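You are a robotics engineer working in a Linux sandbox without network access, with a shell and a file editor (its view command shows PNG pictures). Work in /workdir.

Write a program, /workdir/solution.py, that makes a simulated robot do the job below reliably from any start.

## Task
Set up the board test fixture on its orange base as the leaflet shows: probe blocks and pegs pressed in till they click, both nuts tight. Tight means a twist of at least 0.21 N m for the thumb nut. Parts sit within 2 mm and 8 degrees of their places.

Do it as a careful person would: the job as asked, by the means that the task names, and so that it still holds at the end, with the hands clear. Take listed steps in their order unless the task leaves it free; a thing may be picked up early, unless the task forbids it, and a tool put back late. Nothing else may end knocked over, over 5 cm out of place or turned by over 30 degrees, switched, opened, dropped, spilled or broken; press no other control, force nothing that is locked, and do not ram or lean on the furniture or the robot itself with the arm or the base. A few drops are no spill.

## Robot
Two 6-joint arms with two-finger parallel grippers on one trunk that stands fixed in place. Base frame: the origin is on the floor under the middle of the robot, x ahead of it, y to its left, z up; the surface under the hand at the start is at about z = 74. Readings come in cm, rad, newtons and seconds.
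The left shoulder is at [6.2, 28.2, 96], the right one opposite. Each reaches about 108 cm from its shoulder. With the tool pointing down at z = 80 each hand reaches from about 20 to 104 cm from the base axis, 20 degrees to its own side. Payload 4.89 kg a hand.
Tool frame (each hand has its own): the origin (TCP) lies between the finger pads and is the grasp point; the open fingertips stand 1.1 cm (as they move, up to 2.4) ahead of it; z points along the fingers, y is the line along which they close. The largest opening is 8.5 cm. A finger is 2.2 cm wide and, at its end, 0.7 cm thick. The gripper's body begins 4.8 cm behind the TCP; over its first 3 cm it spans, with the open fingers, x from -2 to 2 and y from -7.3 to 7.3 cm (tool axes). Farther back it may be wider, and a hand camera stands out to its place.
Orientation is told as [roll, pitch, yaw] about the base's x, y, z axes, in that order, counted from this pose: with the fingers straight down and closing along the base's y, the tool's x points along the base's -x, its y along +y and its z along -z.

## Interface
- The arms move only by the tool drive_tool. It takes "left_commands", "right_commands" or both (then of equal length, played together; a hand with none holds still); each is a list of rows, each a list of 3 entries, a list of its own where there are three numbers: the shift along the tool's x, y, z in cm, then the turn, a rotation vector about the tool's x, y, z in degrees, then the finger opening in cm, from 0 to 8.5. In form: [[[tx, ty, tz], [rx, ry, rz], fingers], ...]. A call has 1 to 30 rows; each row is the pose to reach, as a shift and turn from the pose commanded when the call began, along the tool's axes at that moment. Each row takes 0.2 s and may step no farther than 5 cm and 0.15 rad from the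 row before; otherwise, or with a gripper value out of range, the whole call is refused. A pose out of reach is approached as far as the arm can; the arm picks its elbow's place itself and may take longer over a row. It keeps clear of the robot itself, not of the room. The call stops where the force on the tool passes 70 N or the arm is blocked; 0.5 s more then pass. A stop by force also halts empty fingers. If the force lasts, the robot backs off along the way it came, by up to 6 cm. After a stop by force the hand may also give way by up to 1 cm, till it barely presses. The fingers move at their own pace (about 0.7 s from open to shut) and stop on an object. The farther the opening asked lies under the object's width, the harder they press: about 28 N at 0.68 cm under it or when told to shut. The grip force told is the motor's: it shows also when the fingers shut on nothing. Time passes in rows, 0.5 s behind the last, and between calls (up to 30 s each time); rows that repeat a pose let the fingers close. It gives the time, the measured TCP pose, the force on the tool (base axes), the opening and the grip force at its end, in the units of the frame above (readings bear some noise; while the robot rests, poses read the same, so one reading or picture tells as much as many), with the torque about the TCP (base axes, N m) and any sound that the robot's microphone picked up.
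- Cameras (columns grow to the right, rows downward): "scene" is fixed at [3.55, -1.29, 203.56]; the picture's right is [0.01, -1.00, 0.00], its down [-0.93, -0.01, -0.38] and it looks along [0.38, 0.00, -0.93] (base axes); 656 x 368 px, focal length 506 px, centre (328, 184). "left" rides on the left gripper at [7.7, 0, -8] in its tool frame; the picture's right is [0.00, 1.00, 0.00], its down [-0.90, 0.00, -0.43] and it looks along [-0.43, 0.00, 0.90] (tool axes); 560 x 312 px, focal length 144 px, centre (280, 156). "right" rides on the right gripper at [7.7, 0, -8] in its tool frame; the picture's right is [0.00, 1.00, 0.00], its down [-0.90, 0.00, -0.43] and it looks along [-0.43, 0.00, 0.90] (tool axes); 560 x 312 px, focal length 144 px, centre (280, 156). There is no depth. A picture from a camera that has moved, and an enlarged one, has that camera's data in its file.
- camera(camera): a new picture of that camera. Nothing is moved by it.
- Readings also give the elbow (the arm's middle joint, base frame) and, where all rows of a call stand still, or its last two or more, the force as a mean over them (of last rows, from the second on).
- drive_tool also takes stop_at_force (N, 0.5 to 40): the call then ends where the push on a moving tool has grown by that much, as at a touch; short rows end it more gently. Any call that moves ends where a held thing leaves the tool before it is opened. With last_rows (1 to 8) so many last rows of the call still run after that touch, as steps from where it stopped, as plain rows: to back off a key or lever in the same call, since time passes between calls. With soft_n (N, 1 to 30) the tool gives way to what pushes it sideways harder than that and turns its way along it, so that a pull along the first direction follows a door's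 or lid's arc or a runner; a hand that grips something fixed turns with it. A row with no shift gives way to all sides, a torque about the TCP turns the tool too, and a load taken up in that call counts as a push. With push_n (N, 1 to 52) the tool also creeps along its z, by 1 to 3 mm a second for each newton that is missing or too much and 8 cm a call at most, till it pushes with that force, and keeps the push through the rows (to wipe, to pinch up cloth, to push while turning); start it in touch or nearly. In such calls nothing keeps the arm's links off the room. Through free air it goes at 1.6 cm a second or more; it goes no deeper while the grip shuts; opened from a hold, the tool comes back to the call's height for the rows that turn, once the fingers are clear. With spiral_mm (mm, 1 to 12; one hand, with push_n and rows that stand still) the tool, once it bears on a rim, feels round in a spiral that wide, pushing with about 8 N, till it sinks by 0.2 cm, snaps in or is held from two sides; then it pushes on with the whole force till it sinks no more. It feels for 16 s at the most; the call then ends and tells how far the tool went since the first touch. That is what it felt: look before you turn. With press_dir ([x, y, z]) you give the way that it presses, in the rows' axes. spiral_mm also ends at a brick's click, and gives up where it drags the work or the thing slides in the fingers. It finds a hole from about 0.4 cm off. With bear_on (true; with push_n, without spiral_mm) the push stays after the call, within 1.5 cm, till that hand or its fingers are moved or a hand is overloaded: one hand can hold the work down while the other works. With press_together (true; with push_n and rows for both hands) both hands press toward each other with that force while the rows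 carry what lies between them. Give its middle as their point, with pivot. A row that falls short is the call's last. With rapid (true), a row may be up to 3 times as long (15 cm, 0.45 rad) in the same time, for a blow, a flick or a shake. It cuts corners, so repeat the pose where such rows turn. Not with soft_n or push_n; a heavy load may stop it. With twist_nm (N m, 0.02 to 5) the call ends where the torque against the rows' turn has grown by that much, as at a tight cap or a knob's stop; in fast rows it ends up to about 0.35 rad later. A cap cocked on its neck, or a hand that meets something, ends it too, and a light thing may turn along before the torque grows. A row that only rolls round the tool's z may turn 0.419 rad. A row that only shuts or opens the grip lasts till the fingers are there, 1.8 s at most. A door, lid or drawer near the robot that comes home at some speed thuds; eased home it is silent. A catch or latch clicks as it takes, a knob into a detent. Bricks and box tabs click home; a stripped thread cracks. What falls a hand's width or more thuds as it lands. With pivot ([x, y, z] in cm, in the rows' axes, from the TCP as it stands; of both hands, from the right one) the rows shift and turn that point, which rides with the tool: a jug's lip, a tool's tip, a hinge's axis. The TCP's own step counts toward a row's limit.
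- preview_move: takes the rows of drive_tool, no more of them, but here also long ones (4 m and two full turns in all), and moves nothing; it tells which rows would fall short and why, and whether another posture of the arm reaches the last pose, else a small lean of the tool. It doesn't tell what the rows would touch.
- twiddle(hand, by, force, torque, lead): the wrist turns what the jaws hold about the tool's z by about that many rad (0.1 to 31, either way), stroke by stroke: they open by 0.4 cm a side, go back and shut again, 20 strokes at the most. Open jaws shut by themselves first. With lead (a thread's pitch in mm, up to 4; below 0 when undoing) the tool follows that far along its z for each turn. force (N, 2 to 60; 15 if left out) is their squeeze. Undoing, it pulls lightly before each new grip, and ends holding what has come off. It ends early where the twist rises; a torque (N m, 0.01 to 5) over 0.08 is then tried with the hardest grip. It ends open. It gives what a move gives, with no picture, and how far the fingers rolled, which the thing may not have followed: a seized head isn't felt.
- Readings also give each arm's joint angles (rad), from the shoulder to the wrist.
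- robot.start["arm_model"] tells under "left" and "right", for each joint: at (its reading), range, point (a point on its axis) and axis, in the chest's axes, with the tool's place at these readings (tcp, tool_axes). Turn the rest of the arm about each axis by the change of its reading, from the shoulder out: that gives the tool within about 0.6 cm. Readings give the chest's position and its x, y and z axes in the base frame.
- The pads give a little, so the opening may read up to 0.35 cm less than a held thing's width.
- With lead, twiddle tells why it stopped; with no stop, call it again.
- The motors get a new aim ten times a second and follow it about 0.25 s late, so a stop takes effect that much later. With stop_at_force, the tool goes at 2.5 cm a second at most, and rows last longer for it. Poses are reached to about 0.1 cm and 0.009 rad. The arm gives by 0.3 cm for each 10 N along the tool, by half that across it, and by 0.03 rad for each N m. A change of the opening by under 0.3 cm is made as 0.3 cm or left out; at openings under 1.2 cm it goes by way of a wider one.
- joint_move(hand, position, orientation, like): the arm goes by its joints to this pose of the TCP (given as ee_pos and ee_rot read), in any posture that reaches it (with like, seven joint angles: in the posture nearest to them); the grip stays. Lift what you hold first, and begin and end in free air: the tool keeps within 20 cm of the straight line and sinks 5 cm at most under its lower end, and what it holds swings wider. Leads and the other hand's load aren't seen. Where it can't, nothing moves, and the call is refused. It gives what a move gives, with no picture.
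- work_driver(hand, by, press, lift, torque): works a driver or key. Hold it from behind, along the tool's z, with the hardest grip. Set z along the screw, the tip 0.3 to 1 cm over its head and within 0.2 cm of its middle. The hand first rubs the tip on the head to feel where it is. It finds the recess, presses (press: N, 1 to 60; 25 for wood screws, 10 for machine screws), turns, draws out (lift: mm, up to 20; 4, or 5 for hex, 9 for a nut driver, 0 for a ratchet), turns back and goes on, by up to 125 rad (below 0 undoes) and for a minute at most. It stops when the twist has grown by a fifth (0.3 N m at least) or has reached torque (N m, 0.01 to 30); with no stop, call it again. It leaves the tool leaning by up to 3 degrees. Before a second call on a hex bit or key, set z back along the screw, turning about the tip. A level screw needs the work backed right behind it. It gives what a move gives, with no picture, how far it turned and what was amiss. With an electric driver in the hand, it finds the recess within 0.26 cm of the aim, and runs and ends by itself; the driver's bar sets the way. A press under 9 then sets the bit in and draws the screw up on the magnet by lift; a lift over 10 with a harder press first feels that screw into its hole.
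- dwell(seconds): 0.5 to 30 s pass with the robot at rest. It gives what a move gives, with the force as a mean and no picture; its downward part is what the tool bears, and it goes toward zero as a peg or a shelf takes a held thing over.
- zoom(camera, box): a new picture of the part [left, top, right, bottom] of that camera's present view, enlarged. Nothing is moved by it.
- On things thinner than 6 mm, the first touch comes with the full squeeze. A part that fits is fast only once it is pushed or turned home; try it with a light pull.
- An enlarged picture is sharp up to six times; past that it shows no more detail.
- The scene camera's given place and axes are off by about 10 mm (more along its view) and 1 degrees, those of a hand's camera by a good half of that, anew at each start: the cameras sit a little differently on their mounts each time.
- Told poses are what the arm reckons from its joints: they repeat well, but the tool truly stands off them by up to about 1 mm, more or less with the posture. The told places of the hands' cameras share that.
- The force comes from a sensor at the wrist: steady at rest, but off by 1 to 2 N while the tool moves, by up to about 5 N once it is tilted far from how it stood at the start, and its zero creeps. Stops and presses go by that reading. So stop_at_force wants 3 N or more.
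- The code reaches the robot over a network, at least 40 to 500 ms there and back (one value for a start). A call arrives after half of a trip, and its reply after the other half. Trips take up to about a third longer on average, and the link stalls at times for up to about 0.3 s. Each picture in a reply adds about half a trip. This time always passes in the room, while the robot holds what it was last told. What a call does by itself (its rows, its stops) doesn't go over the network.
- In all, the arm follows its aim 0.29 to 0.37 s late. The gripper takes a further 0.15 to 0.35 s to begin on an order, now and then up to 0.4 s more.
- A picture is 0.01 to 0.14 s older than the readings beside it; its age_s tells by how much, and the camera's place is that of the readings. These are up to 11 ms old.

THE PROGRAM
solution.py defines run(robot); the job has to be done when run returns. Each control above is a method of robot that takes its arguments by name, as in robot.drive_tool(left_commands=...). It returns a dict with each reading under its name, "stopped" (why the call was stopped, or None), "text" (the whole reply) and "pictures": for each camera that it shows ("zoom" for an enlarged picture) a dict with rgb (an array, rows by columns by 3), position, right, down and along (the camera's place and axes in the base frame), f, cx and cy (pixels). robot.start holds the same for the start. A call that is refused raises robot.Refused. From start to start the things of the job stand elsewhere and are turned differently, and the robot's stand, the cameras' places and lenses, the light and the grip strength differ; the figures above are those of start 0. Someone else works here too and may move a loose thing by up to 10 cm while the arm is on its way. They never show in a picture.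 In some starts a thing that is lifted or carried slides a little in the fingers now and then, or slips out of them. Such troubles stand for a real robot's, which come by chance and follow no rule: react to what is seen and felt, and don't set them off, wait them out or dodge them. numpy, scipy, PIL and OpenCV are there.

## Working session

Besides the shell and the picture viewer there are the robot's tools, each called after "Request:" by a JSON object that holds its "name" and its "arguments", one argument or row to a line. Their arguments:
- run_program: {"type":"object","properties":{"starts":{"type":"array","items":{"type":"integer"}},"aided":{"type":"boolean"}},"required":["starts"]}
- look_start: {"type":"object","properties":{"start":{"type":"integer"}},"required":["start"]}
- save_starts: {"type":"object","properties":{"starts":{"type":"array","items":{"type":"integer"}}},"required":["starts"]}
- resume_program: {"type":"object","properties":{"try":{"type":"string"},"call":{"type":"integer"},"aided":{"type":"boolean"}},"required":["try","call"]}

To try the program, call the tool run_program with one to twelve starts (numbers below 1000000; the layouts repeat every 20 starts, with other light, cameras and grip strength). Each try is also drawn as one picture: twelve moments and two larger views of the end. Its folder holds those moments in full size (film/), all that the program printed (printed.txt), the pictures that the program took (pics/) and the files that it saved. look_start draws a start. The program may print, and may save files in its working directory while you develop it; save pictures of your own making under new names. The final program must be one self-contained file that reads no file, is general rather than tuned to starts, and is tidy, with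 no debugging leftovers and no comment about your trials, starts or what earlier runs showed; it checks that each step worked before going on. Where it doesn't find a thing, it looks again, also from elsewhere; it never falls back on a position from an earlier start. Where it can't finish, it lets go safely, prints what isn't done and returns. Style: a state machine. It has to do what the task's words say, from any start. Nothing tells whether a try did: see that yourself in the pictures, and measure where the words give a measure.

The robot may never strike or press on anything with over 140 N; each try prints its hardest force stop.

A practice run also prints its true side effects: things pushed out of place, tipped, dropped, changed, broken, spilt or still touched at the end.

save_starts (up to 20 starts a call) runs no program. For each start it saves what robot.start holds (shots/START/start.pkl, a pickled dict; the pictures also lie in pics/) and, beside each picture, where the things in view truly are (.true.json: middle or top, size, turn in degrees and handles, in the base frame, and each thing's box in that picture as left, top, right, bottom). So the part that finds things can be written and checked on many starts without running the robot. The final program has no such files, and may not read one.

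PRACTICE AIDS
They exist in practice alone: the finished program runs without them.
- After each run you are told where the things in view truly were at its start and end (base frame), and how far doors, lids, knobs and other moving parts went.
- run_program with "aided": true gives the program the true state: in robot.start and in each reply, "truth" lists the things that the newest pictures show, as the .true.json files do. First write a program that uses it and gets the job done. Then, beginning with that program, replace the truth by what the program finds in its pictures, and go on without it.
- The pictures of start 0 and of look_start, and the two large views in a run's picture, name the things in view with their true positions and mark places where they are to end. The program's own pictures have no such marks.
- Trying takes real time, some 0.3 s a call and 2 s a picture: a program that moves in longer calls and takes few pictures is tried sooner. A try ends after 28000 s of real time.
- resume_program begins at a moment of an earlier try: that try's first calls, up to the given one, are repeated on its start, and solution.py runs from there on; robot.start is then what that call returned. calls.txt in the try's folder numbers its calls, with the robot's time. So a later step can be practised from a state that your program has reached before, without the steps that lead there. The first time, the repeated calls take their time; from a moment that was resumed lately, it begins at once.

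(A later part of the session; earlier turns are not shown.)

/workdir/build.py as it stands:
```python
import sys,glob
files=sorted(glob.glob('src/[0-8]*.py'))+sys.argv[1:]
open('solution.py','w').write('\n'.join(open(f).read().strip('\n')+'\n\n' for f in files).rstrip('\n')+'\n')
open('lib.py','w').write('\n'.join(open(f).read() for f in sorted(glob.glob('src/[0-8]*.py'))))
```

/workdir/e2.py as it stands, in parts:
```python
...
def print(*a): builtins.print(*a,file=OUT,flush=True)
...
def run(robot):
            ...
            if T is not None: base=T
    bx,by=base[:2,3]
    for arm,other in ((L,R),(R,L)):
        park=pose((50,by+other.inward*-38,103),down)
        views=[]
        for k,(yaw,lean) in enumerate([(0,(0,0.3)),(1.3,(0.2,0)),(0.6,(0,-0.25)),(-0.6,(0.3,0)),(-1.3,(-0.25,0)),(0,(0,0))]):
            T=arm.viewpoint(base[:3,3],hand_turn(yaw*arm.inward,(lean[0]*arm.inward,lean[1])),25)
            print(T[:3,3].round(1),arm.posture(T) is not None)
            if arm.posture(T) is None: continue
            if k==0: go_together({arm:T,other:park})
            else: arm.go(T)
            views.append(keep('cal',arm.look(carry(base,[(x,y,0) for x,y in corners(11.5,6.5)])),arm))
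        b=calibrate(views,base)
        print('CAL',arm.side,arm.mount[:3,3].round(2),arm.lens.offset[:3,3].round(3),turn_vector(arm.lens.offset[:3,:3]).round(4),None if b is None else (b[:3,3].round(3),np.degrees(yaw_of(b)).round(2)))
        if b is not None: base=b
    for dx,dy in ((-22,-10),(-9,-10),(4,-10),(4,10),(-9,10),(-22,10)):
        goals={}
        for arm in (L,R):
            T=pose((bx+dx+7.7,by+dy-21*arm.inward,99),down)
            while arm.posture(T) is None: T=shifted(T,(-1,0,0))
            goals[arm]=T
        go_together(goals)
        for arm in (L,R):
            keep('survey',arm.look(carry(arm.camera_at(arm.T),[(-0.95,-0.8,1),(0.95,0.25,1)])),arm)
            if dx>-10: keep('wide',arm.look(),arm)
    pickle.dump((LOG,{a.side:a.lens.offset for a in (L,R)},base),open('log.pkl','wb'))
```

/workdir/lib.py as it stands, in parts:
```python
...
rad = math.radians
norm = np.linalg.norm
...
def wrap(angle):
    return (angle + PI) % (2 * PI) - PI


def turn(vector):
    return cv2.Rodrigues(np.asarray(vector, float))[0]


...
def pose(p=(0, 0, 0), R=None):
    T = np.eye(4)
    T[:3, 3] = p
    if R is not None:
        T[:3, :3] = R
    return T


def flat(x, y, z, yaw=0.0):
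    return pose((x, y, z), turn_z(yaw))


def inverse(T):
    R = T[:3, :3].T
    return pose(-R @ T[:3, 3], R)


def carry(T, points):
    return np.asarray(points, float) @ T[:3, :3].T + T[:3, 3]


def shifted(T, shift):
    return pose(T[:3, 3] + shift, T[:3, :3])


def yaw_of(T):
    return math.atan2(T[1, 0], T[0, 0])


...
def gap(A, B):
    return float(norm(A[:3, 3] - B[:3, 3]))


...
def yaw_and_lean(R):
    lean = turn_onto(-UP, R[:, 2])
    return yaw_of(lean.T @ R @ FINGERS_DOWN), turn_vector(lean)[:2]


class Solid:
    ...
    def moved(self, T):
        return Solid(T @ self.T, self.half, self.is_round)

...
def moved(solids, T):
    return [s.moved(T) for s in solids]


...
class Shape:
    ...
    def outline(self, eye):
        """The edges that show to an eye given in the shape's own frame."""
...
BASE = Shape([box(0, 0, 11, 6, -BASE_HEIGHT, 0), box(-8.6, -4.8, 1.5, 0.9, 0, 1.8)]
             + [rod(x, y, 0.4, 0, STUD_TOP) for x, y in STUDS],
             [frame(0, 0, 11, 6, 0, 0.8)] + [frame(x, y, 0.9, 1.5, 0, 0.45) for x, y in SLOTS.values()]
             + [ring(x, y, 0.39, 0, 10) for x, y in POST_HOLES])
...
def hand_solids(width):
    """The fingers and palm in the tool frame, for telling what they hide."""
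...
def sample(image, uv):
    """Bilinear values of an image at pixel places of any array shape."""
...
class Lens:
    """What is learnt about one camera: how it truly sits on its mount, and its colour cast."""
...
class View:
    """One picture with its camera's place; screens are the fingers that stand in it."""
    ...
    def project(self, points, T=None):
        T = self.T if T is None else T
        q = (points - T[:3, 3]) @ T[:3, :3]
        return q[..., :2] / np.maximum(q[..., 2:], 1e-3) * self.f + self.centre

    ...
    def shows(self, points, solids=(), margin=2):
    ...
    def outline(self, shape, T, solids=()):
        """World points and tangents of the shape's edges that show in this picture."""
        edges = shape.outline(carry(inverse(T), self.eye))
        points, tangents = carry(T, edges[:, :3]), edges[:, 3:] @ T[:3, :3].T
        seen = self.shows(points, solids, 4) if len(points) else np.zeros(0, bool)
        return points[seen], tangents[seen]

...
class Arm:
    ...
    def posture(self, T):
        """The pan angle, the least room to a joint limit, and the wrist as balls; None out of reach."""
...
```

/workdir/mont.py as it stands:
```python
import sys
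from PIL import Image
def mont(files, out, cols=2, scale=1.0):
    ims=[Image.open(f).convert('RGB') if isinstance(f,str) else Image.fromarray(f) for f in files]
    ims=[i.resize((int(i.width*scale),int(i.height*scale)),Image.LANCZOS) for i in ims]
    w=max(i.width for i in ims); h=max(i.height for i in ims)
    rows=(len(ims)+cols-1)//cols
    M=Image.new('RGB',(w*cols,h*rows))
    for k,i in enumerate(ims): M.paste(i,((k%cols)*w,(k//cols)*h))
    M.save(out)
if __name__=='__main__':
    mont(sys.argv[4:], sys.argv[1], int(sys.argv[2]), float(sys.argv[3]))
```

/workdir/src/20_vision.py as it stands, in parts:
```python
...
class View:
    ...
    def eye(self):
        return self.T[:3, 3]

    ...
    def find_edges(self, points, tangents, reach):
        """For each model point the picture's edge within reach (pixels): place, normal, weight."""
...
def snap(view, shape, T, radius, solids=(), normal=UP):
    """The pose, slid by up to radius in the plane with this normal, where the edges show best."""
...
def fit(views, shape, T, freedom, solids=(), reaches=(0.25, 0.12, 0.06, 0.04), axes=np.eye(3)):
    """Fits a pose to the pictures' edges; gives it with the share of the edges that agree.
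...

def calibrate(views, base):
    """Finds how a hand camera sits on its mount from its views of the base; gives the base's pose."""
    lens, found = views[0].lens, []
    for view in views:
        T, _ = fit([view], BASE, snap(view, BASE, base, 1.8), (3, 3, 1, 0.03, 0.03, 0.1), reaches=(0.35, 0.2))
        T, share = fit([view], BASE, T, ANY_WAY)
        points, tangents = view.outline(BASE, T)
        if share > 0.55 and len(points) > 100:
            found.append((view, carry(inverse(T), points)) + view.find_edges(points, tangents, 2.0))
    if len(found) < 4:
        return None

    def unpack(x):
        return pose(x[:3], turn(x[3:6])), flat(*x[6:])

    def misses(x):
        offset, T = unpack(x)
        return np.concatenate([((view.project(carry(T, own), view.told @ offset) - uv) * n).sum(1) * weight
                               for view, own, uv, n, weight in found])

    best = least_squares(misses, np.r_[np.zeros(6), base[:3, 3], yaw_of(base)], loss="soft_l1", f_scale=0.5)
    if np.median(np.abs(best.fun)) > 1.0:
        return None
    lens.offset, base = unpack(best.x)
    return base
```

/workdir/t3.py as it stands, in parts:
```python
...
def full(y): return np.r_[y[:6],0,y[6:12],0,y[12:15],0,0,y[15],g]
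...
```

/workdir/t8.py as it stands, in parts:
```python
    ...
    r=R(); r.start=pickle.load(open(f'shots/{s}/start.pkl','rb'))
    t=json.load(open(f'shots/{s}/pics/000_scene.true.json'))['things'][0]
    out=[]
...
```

```bash
cd /workdir
tail -n 4 runs/006_start8/calls.txt | cut -c1-600; tail -n 4 runs/006_start8/log.txt;  tail -n 3 runs/006_start13/log.txt; head -12 runs/006_start4/log.txt; tail -n 2 runs/006_start13/calls.txt | cut -c1-500; mkdir -p data; for s in 0 1 2 3; do cp runs/005_start$s/log.pkl data/s$s.pkl; done;  for s in 4 5 6 7 9 10 11 12 14 15; do cp runs/006_start$s/log.pkl data/s$s.pkl; done
cat > data.py << 'EOF'
import pickle,json,numpy as np,cv2
from lib import *
from mont import mont
np.set_printoptions(precision=2,suppress=True,linewidth=170)
def mk(d,lens):
    T=d['told']; v=View(dict(rgb=d['rgb'],position=T[:3,3],right=T[:3,0],down=T[:3,1],along=T[:3,2],f=d['f'],cx=d['centre'][0],cy=d['centre'][1]),lens[d['side']])
    v.tool=d['tool']; v.screens=moved(hand_solids(d['width']),d['tool']); v.name=d['name']; v.side=d['side']; return v
def load(s):
    LOG,off,base=pickle.load(open(f'data/s{s}.pkl','rb'))
    lens={k:Lens() for k in off}
    for k in off: lens[k].offset=off[k]
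    return [mk(d,lens) for d in LOG],base
def truth(s): return json.load(open(f'shots/{s}/pics/000_scene.true.json'))['things']
def draw(v,items=(),sc=1,txt=None):
    im=cv2.resize(np.ascontiguousarray(v.rgb),None,fx=sc,fy=sc,interpolation=cv2.INTER_CUBIC)
    for sh,T in items:
        P,_=v.outline(sh,T)
        for u in v.project(P): cv2.circle(im,(int(u[0]*sc),int(u[1]*sc)),0 if sc<2 else 1,(255,0,255),-1)
    cv2.putText(im,txt or getattr(v,'name',''),(3,12),0,0.45,(255,255,0),1)
    return im
EOF
python3 -c "
from data import *
V,b=load(4)
mont([draw(v,[(BASE,b)]) for v in V if v.name=='cal'][:6]+[draw(v) for v in V if v.name=='survey'][:6],'v/a.png',3,1)"
```

```text
15 20.4 s zoom
16 24.0 s drive_tool
17 24.2 s zoom
18 27.8 s drive_tool
[72.4  2.6 94. ] True
CAL left [ 7.66 -0.06 -8.03] [-0.448 -0.382 -0.067] [-0.0017 -0.0059  0.0043] (array([71.342,  2.615, 77.197]), np.float64(-179.88))
[77.6  2.7 92.2] False
[71.7  0.9 93.3] True
CAL left [ 7.7   0.05 -8.06] [ 0.061 -0.027  0.045] [ 0.005  -0.004   0.0033] (array([71.494,  3.101, 77.219]), np.float64(11.01))
[77.7  3.  92.2] False
[72.   1.3 93.3] True
left [67.1 -1.3 77.2] [68.74 -2.16 76.37]
left [139.4 -30.6  77.2] None
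right [68.6 -1.4 77.2] [69.18 -1.74 77.94]
[75.4 -1.8 92.9] True
[69.6  0.  94.1] True
[66.4 -2.6 93.9] True
[70.4  3.8 93.1] True
[69.6 -4.3 94. ] True
[70.7 -1.8 94.1] True
CAL left [ 7.64  0.03 -8.06] [0. 0. 0.] [0. 0. 0.] None
[75.4 -1.7 92.9] True
[69.6 -3.5 94. ] True
15 19.1 s zoom
16 22.5 s drive_tool
```

View /workdir/v/a.png

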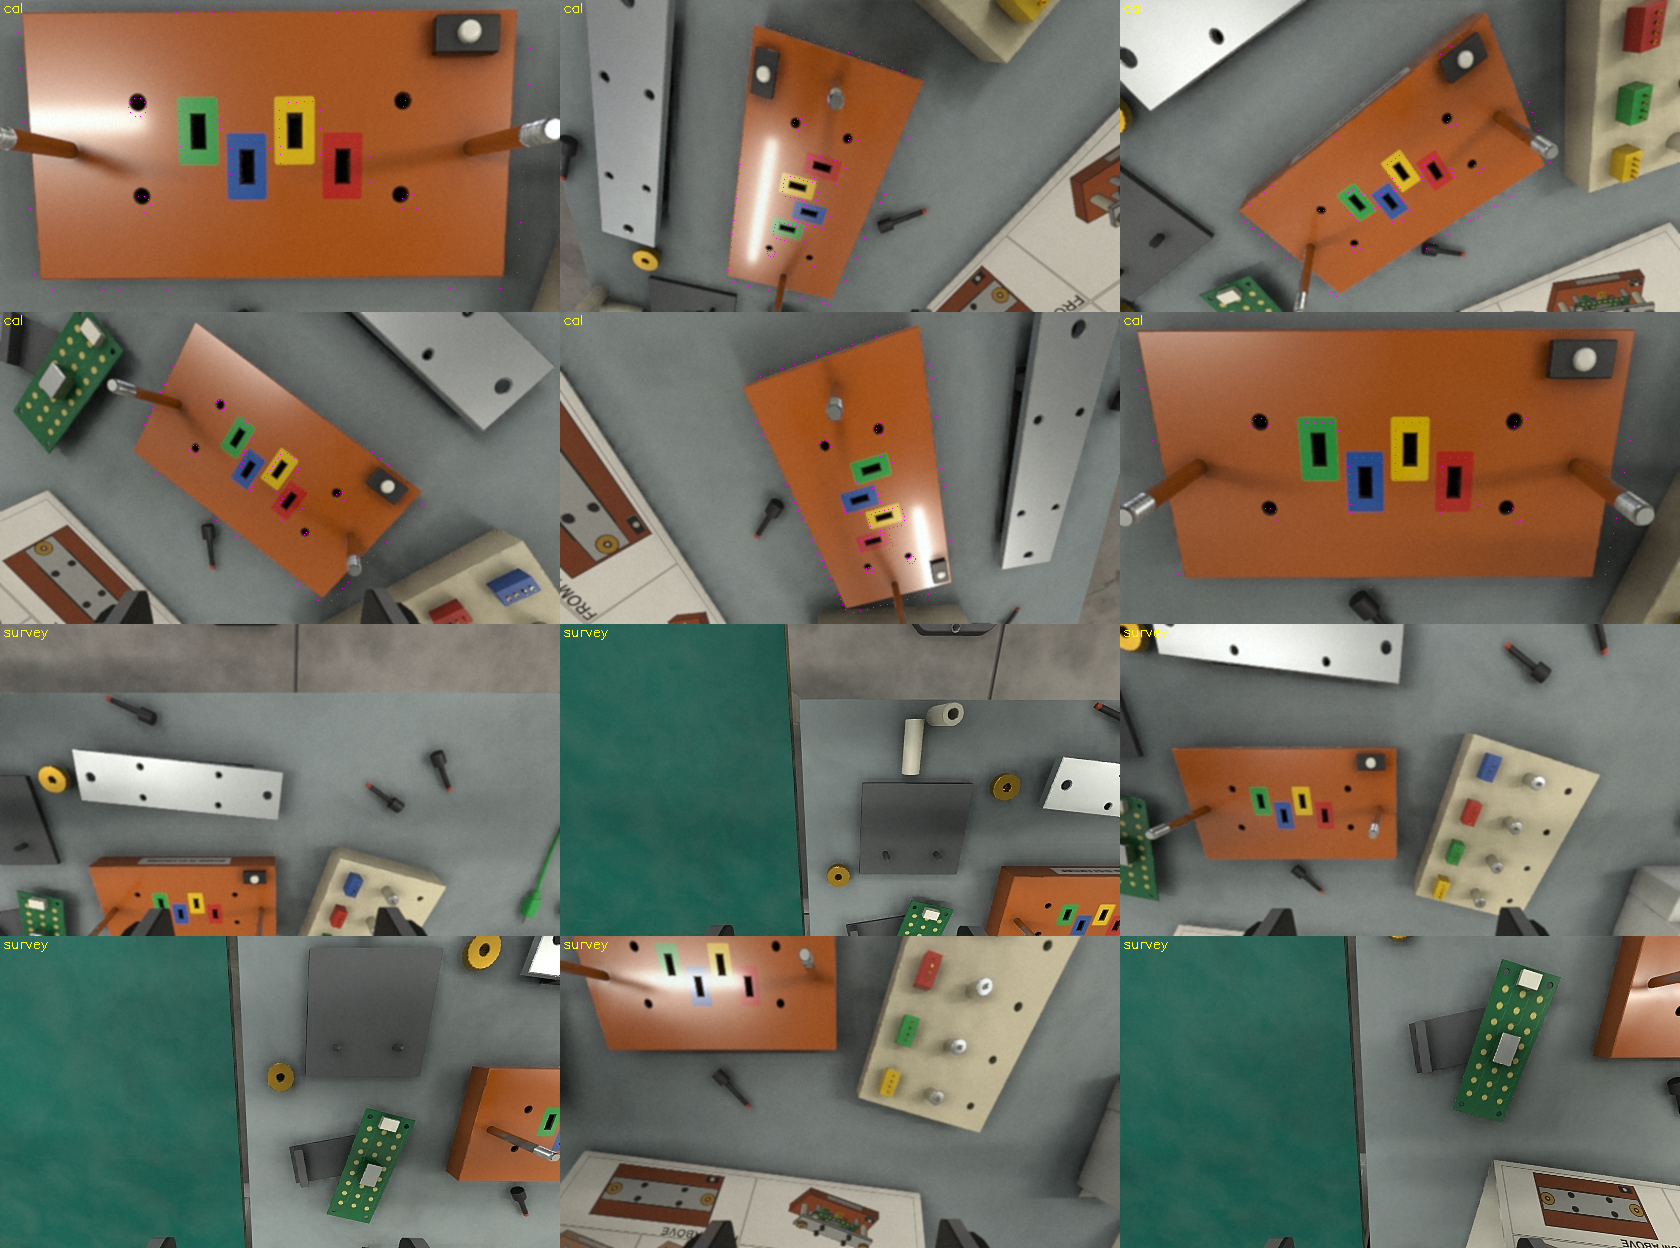

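```bash
cd /workdir; python3 - << 'EOF'
s=open('src/20_vision.py').read()
i=s.index('def calibrate')
s=s[:i]+'''def calibrate(views, base):
    """Finds how a hand camera sits on its mount from its views of the base; gives the base's pose or None."""
    lens = views[0].lens

    def unpack(x):
        return pose(x[:3], turn(x[3:6])), flat(*x[6:])

    def misses(x):
        offset, T = unpack(x)
        edges = [((view.project(carry(T, own), view.told @ offset) - uv) * n).sum(1) * weight
                 for view, own, uv, n, weight in found]
        return np.concatenate(edges + [x[:3], x[3:6] / 0.01])

    x = np.r_[np.zeros(6), base[:3, 3], yaw_of(base)]
    for radius, reaches in ((2.0, (0.6, 0.45, 0.3, 0.2)), (1.0, (0.3, 0.2)), (0.4, (0.2,))):
        found = []
        for view in views:
            T = snap(view, BASE, base, radius)
            T, _ = fit([view], BASE, T, (3, 3, 2, 0.02, 0.02, 0.1), reaches=reaches)
            T, share = fit([view], BASE, T, (1, 1, 1, 0.1, 0.1, 0.1))
            points, tangents = view.outline(BASE, T)
            if share > 0.6 and len(points) > 120 and gap(T, base) < 2 * radius:
                found.append((view, carry(inverse(T), points)) + view.find_edges(points, tangents, 2.0))
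        if len(found) < 2:
            return None
        best = least_squares(misses, x, loss="soft_l1", f_scale=0.5)
        x = best.x
        lens.offset, base = unpack(x)
    yaws = [yaw_and_lean(view.tool[:3, :3])[0] for view, *_ in found]
    return base if len(found) >= 4 and np.ptp(yaws) > 1.1 and np.median(np.abs(best.fun)) < 1.0 else None

'''
open('src/20_vision.py','w').write(s)
EOF
python3 build.py; cat > t9.py << 'EOF'
from data import *
import sys,time
for s in map(int,sys.argv[1:]):
    V,b=load(s); t=truth(s)[0]; t0=time.time(); out=[]; off={}
    for h in('left','right'):
        W=[v for v in V if v.side==h and v.name in('cal','survey')]
        W[0].lens.offset=np.eye(4)
        B=calibrate(W,flat(b[0,3]+0.7,b[1,3]-0.6,77.2,yaw_of(b)+0.02)); off[h]=W[0].lens.offset
        out+=[None] if B is None else [np.r_[B[:3,3]-[*t['centre'][:2],77.2],np.degrees(wrap(yaw_of(B)-rad(t['yaw'])))]]
    print(s,*out,'%.1fs'%(time.time()-t0))
    L=pickle.load(open(f'data/s{s}.pkl','rb')); pickle.dump((L[0],off,B),open(f'data/s{s}.pkl','wb'))
EOF
python3 t9.py 0 1 2 3 4 5 6 7 9 10 11 12 14 15
python3 - << 'EOF'
s=open('/workdir/e2.py').read()
s=s.replace("""            if arm.posture(T) is None: continue
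""","""            while arm.posture(T) is None: T=shifted(T,(-1,0,0))
""")
open('/workdir/e2.py','w').write(s)
EOF
python3 build.py e2.py
```

```text
0 [0.04 0.02 0.06 0.08] [ 0.06 -0.    0.15  0.02] 1.8s
1 [ 0.05 -0.13 -0.06 -0.03] [-0.06 -0.13 -0.   -0.07] 1.8s
2 [-0.11  0.02  0.05  0.39] [-0.14  0.07  0.11  0.45] 1.7s
3 [-0.07 -0.13  0.1  -0.15] [-0.07 -0.08  0.13  0.05] 1.7s
4 [ 0.    0.02 -0.05  0.02] [ 0.09 -0.03  0.09 -0.02] 1.7s
5 [-0.05 -0.05  0.    0.41] [-0.09 -0.01  0.12  0.43] 1.7s
6 [-0.02 -0.18  0.07  0.  ] [-0.04  0.06  0.08  0.09] 1.6s
7 [-0.04 -0.07  0.07  0.13] [-0.13  0.05  0.06  0.07] 1.7s
9 [0.02 0.02 0.05 0.03] [0.08 0.09 0.12 0.02] 1.7s
10 [-0.06 -0.01 -0.01  0.27] [-0.1   0.04  0.18  0.28] 1.7s
11 [-0.02 -0.03  0.02  0.06] [-0.02  0.03  0.03  0.09] 1.7s
12 [-0.06 -0.03 -0.03 -0.46] [-0.1  -0.04  0.11 -0.44] 1.8s
14 [ 0.02  0.   -0.06  0.04] [ 0.   -0.11  0.06  0.05] 1.9s
15 [-0.03 -0.02  0.06 -0.27] [-0.06  0.03  0.08 -0.25] 1.8s
```

Request:
{"name": "run_program", "arguments": {
  "starts": [8,13,16,17,18,19]
}}

```text
start 8: the program ran to its end; ended at 69 s after 55 calls; force stops 0; side effects: none; picture: runs/007_start8/film.png
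truly, at the start (base frame, cm): fixture base middle [71.3, 2.6, 79.6], turned -180.0 degrees; support post middle [62.8, 23.7, 79.0], turned -90.0 degrees; support post middle [67.4, 23.7, 79.0], turned -90.0 degrees; support post middle [72.0, 23.6, 79.0], turned -90.0 degrees; support post middle [76.6, 23.6, 79.0], turned -90.0 degrees; main board middle [73.5, -22.5, 76.5], turned -53.0 degrees; pressure bridge middle [53.5, 2.8, 76.3], turned -87.0 degrees; spacer sleeve middle [52.8, -28.9, 77.4], turned 57.0 degrees; spacer sleeve middle [75.7, -7.0, 76.6], turned 62.0 degrees; blue probe block middle [62.8, 19.2, 78.7], turned -90.0 degrees; red probe block middle [67.4, 19.2, 78.7], turned -90.0 degrees; green probe block middle [72.0, 19.1, 78.7], turned -90.0 degrees; yellow probe block middle [76.6, 19.1, 78.7], turned -90.0 degrees; pressure peg middle [62.0, 12.0, 74.6], turned 165.0 degrees; pressure peg middle [74.7, 12.5, 74.6], turned 4.0 degrees; pressure peg middle [71.1, -5.9, 74.6], turned 49.0 degrees
truly, at the end (base frame, cm): fixture base middle [71.3, 2.6, 79.6], turned -180.0 degrees; support post middle [62.8, 23.7, 79.0], turned -90.0 degrees; support post middle [67.4, 23.7, 79.0], turned -90.0 degrees; support post middle [72.0, 23.6, 79.0], turned -90.0 degrees; support post middle [76.6, 23.6, 79.0], turned -90.0 degrees; main board middle [73.5, -22.5, 76.5], turned -53.0 degrees; pressure bridge middle [53.5, 2.8, 76.3], turned -87.0 degrees; spacer sleeve middle [52.8, -28.9, 77.4], turned 57.0 degrees; spacer sleeve middle [75.7, -7.0, 76.6], turned 62.0 degrees; blue probe block middle [62.8, 19.2, 78.7], turned -90.0 degrees; red probe block middle [67.4, 19.2, 78.7], turned -90.0 degrees; green probe block middle [72.0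, 19.1, 78.7], turned -90.0 degrees; yellow probe block middle [76.6, 19.1, 78.7], turned -90.0 degrees; pressure peg middle [62.0, 12.0, 74.6], turned 165.0 degrees; pressure peg middle [74.7, 12.5, 74.6], turned 4.0 degrees; pressure peg middle [71.1, -5.9, 74.6], turned 49.0 degrees

start 13: the program ran to its end; ended at 64 s after 55 calls; force stops 0; side effects: none; picture: runs/007_start13/film.png
truly, at the start (base frame, cm): fixture base middle [71.5, 3.1, 79.6], turned 11.0 degrees; support post middle [62.5, 20.4, 79.0], turned -91.0 degrees; support post middle [67.1, 20.3, 79.0], turned -91.0 degrees; support post middle [71.7, 20.2, 79.0], turned -91.0 degrees; support post middle [76.3, 20.1, 79.0], turned -91.0 degrees; main board middle [82.0, -30.4, 76.0], turned 63.0 degrees; pressure bridge middle [51.4, -5.8, 76.3], turned -99.0 degrees; spacer sleeve middle [76.6, -10.1, 76.6], turned -71.0 degrees; spacer sleeve middle [53.9, -33.5, 74.9], turned 177.0 degrees; blue probe block middle [62.4, 15.9, 78.7], turned -91.0 degrees; red probe block middle [67.0, 15.8, 78.7], turned -91.0 degrees; green probe block middle [71.6, 15.7, 78.7], turned -91.0 degrees; yellow probe block middle [76.2, 15.6, 78.7], turned -91.0 degrees; pressure peg middle [54.0, 9.7, 74.6], turned 125.0 degrees; pressure peg middle [70.8, 34.7, 74.6], turned 125.0 degrees; pressure peg middle [52.9, 16.4, 74.6], turned 126.0 degrees
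truly, at the end (base frame, cm): fixture base middle [71.5, 3.1, 79.6], turned 11.0 degrees; support post middle [62.5, 20.4, 79.0], turned -91.0 degrees; support post middle [67.1, 20.3, 79.0], turned -91.0 degrees; support post middle [71.7, 20.2, 79.0], turned -91.0 degrees; support post middle [76.3, 20.1, 79.0], turned -91.0 degrees; main board middle [82.0, -30.4, 76.0], turned 63.0 degrees; pressure bridge middle [51.4, -5.8, 76.3], turned -99.0 degrees; spacer sleeve middle [76.6, -10.1, 76.6], turned -71.0 degrees; spacer sleeve middle [53.9, -33.5, 74.9], turned 177.0 degrees; blue probe block middle [62.4, 15.9, 78.7], turned -91.0 degrees; red probe block middle [67.0, 15.8, 78.7], turned -91.0 degrees; green probe block middle [71.6, 15.7, 78.7], turned -91.0 degrees; yellow probe block middle [76.2, 15.6, 78.7], turned -91.0 degrees; pressure peg middle [54.0, 9.7, 74.6], turned 125.0 degrees; pressure peg middle [70.8, 34.7, 74.6], turned 125.0 degrees; pressure peg middle [52.9, 16.4, 74.6], turned 126.0 degrees

start 16: the program ran to its end; ended at 54 s after 57 calls; force stops 0; side effects: none; picture: runs/007_start16/film.png
truly, at the start (base frame, cm): fixture base middle [58.7, -12.0, 79.6], turned -90.0 degrees; support post middle [42.3, 11.5, 79.0], turned -83.0 degrees; support post middle [46.8, 12.0, 79.0], turned -83.0 degrees; support post middle [51.4, 12.6, 79.0], turned -83.0 degrees; support post middle [56.0, 13.1, 79.0], turned -83.0 degrees; main board middle [67.0, -44.5, 76.1], turned -117.0 degrees; pressure bridge middle [46.1, -13.3, 76.3], turned -101.0 degrees; spacer sleeve middle [70.7, -21.2, 76.6], turned -63.0 degrees; spacer sleeve middle [38.0, -22.7, 76.6], turned -15.0 degrees; blue probe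 block middle [42.8, 7.0, 78.7], turned -83.0 degrees; red probe block middle [47.4, 7.5, 78.7], turned -83.0 degrees; green probe block middle [52.0, 8.1, 78.7], turned -83.0 degrees; yellow probe block middle [56.5, 8.6, 78.7], turned -83.0 degrees; pressure peg middle [69.8, -2.7, 74.6], turned -16.0 degrees; pressure peg middle [39.0, 20.6, 74.6], turned 47.0 degrees; pressure peg middle [60.1, 27.3, 74.6], turned 54.0 degrees
truly, at the end (base frame, cm): fixture base middle [58.7, -12.0, 79.6], turned -90.0 degrees; support post middle [42.3, 11.5, 79.0], turned -83.0 degrees; support post middle [46.8, 12.0, 79.0], turned -83.0 degrees; support post middle [51.4, 12.6, 79.0], turned -83.0 degrees; support post middle [56.0, 13.1, 79.0], turned -83.0 degrees; main board middle [67.0, -44.5, 76.1], turned -117.0 degrees; pressure bridge middle [46.1, -13.3, 76.3], turned -101.0 degrees; spacer sleeve middle [70.7, -21.2, 76.6], turned -63.0 degrees; spacer sleeve middle [38.0, -22.7, 76.6], turned -15.0 degrees; blue probe block middle [42.8, 7.0, 78.7], turned -83.0 degrees; red probe block middle [47.4, 7.5, 78.7], turned -83.0 degrees; green probe block middle [52.0, 8.1, 78.7], turned -83.0 degrees; yellow probe block middle [56.5, 8.6, 78.7], turned -83.0 degrees; pressure peg middle [69.8, -2.7, 74.6], turned -16.0 degrees; pressure peg middle [39.0, 20.6, 74.6], turned 47.0 degrees; pressure peg middle [60.1, 27.3, 74.6], turned 54.0 degrees

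start 17: the program ran to its end; ended at 58 s after 57 calls; force stops 0; side effects: none; picture: runs/007_start17/film.png
truly, at the start (base frame, cm): fixture base middle [56.6, 6.4, 79.6], turned -45.0 degrees; support post middle [41.6, 28.8, 79.0], turned -92.0 degrees; support post middle [46.2, 28.7, 79.0], turned -92.0 degrees; support post middle [50.8, 28.5, 79.0], turned -92.0 degrees; support post middle [55.4, 28.3, 79.0], turned -92.0 degrees; main board middle [55.1, -18.4, 76.5], turned -78.0 degrees; pressure bridge middle [36.6, 5.6, 76.3], turned -74.0 degrees; spacer sleeve middle [67.3, -11.2, 76.6], turned -67.0 degrees; spacer sleeve middle [62.2, -9.2, 76.6], turned -109.0 degrees; blue probe block middle [41.4, 24.3, 78.7], turned -92.0 degrees; red probe block middle [46.0, 24.2, 78.7], turned -92.0 degrees; green probe block middle [50.6, 24.0, 78.7], turned -92.0 degrees; yellow probe block middle [55.2, 23.8, 78.7], turned -92.0 degrees; pressure peg middle [63.7, 30.4, 74.6], turned 111.0 degrees; pressure peg middle [32.3, 30.6, 74.6], turned 67.0 degrees; pressure peg middle [35.0, 42.2, 74.6], turned 152.0 degrees
truly, at the end (base frame, cm): fixture base middle [56.6, 6.4, 79.6], turned -45.0 degrees; support post middle [41.6, 28.8, 79.0], turned -92.0 degrees; support post middle [46.2, 28.7, 79.0], turned -92.0 degrees; support post middle [50.8, 28.5, 79.0], turned -92.0 degrees; support post middle [55.4, 28.3, 79.0], turned -92.0 degrees; main board middle [55.1, -18.4, 76.5], turned -78.0 degrees; pressure bridge middle [36.6, 5.6, 76.3], turned -74.0 degrees; spacer sleeve middle [67.3, -11.2, 76.6], turned -67.0 degrees; spacer sleeve middle [62.2, -9.2, 76.6], turned -109.0 degrees; blue probe block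 middle [41.4, 24.3, 78.7], turned -92.0 degrees; red probe block middle [46.0, 24.2, 78.7], turned -92.0 degrees; green probe block middle [50.6, 24.0, 78.7], turned -92.0 degrees; yellow probe block middle [55.2, 23.8, 78.7], turned -92.0 degrees; pressure peg middle [63.7, 30.4, 74.6], turned 111.0 degrees; pressure peg middle [32.3, 30.6, 74.6], turned 67.0 degrees; pressure peg middle [35.0, 42.2, 74.6], turned 152.0 degrees

start 18: the program ran to its end; ended at 70 s after 56 calls; force stops 0; side effects: none; picture: runs/007_start18/film.png
truly, at the start (base frame, cm): fixture base middle [68.7, -2.0, 79.6], turned -90.0 degrees; support post middle [55.4, 19.1, 79.0], turned -86.0 degrees; support post middle [59.9, 19.4, 79.0], turned -86.0 degrees; support post middle [64.5, 19.7, 79.0], turned -86.0 degrees; support post middle [69.1, 20.0, 79.0], turned -86.0 degrees; main board middle [77.1, -36.8, 74.7], turned 10.0 degrees; pressure bridge middle [55.1, -1.0, 76.3], turned -97.0 degrees; spacer sleeve middle [45.9, -4.1, 76.6], turned 89.0 degrees; spacer sleeve middle [51.7, -34.3, 76.6], turned 104.0 degrees; blue probe block middle [55.6, 14.6, 78.7], turned -86.0 degrees; red probe block middle [60.2, 14.9, 78.7], turned -86.0 degrees; green probe block middle [64.8, 15.2, 78.7], turned -86.0 degrees; yellow probe block middle [69.4, 15.5, 78.7], turned -86.0 degrees; pressure peg middle [67.5, 32.5, 74.6], turned 59.0 degrees; pressure peg middle [76.1, 34.2, 74.6], turned -86.0 degrees; pressure peg middle [79.9, 4.3, 74.6], turned -31.0 degrees
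truly, at the end (base frame, cm): fixture base middle [68.7, -2.0, 79.6], turned -90.0 degrees; support post middle [55.4, 19.1, 79.0], turned -86.0 degrees; support post middle [59.9, 19.4, 79.0], turned -86.0 degrees; support post middle [64.5, 19.7, 79.0], turned -86.0 degrees; support post middle [69.1, 20.0, 79.0], turned -86.0 degrees; main board middle [77.1, -36.8, 74.7], turned 10.0 degrees; pressure bridge middle [55.1, -1.0, 76.3], turned -97.0 degrees; spacer sleeve middle [45.9, -4.1, 76.6], turned 89.0 degrees; spacer sleeve middle [51.7, -34.3, 76.6], turned 104.0 degrees; blue probe block middle [55.6, 14.6, 78.7], turned -86.0 degrees; red probe block middle [60.2, 14.9, 78.7], turned -86.0 degrees; green probe block middle [64.8, 15.2, 78.7], turned -86.0 degrees; yellow probe block middle [69.4, 15.5, 78.7], turned -86.0 degrees; pressure peg middle [67.5, 32.5, 74.6], turned 59.0 degrees; pressure peg middle [76.1, 34.2, 74.6], turned -86.0 degrees; pressure peg middle [79.9, 4.3, 74.6], turned -31.0 degrees

start 19: the program ran to its end; ended at 51 s after 55 calls; force stops 0; side effects: none; picture: runs/007_start19/film.png
truly, at the start (base frame, cm): fixture base middle [65.9, -5.8, 79.6], turned 0.0 degrees; support post middle [53.8, 20.5, 79.0], turned -90.0 degrees; support post middle [58.4, 20.5, 79.0], turned -90.0 degrees; support post middle [63.0, 20.5, 79.0], turned -90.0 degrees; support post middle [67.6, 20.5, 79.0], turned -90.0 degrees; main board middle [66.3, -27.6, 76.5], turned -89.0 degrees; pressure bridge middle [47.4, -0.7, 76.3], turned -106.0 degrees; spacer sleeve middle [62.1, -31.7, 76.1], turned 92.0 degrees; spacer sleeve middle [48.1, -16.8, 76.6], turned 119.0 degrees; blue probe block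 middle [53.8, 16.0, 78.7], turned -90.0 degrees; red probe block middle [58.4, 16.0, 78.7], turned -90.0 degrees; green probe block middle [63.0, 16.0, 78.7], turned -90.0 degrees; yellow probe block middle [67.6, 16.0, 78.7], turned -90.0 degrees; pressure peg middle [58.5, 7.9, 74.6], turned 19.0 degrees; pressure peg middle [72.8, 15.2, 74.6], turned 76.0 degrees; pressure peg middle [45.7, 17.8, 74.6], turned 133.0 degrees
truly, at the end (base frame, cm): fixture base middle [65.9, -5.8, 79.6], turned 0.0 degrees; support post middle [53.8, 20.5, 79.0], turned -90.0 degrees; support post middle [58.4, 20.5, 79.0], turned -90.0 degrees; support post middle [63.0, 20.5, 79.0], turned -90.0 degrees; support post middle [67.6, 20.5, 79.0], turned -90.0 degrees; main board middle [66.3, -27.6, 76.5], turned -89.0 degrees; pressure bridge middle [47.4, -0.7, 76.3], turned -106.0 degrees; spacer sleeve middle [62.1, -31.7, 76.1], turned 92.0 degrees; spacer sleeve middle [48.1, -16.8, 76.6], turned 119.0 degrees; blue probe block middle [53.8, 16.0, 78.7], turned -90.0 degrees; red probe block middle [58.4, 16.0, 78.7], turned -90.0 degrees; green probe block middle [63.0, 16.0, 78.7], turned -90.0 degrees; yellow probe block middle [67.6, 16.0, 78.7], turned -90.0 degrees; pressure peg middle [58.5, 7.9, 74.6], turned 19.0 degrees; pressure peg middle [72.8, 15.2, 74.6], turned 76.0 degrees; pressure peg middle [45.7, 17.8, 74.6], turned 133.0 degrees
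```

```bash
cd /workdir; for s in 8 13 16 17 18 19; do cp runs/007_start$s/log.pkl data/s$s.pkl; done; python3 t9.py 8 13 16 17 18 19; rm -rf runs/00[567]*/pics runs/00[567]*/log.pkl; df -h . | tail -1; cat > t10.py << 'EOF'
from data import *
import sys
def ortho(v,z,x0,x1,y0,y1,res):
    xs=np.arange(x1,x0,-res); ys=np.arange(y1,y0,-res)
    G=np.stack([*np.meshgrid(xs,ys,indexing='ij'),np.full((len(xs),len(ys)),z)],-1)
    return G
ims=[]
for s in map(int,sys.argv[1:]):
    V,b=load(s); V=[v for v in V if v.name=='survey']; bx,by=b[:2,3]
    G=ortho(None,74.5,bx-32,bx+32,by-50,by+52,0.125); best=np.full(G.shape[:2],1e9); out=np.zeros(G.shape,np.uint8)
    for v in V:
        ok=v.shows(G.reshape(-1,3)).reshape(G.shape[:2]); d=np.where(ok,norm(G-v.eye,axis=-1),2e9)
        m=d<best; out[m]=sample(np.ascontiguousarray(v.rgb),v.project(G))[m]; best=np.minimum(best,d)
    cv2.putText(out,str(s),(3,16),0,0.6,(255,255,0),2); ims.append(out)
mont(ims,'v/a.png',2,1)
EOF
python3 t10.py 13 19 11 18 8 12
```

```text
8 [ 0.04  0.01 -0.02  0.37] [ 0.   -0.1   0.04  0.33] 1.7s
13 [-0.    0.    0.02 -0.17] [ 0.04  0.08  0.08 -0.18] 1.6s
16 [-0.   -0.02  0.04  0.07] [-0.1   0.02  0.11  0.07] 1.7s
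17 [0.03 0.11 0.01 0.6 ] [-0.11 -0.11  0.09  0.39] 1.6s
18 [-0.03 -0.05  0.01  0.03] [ 0.02 -0.07  0.09  0.02] 1.7s
19 [ 0.03  0.03 -0.    0.1 ] [ 0.06 -0.05  0.06  0.18] 1.7s
/dev/vda        252G  2.0G   80G   3% /
```

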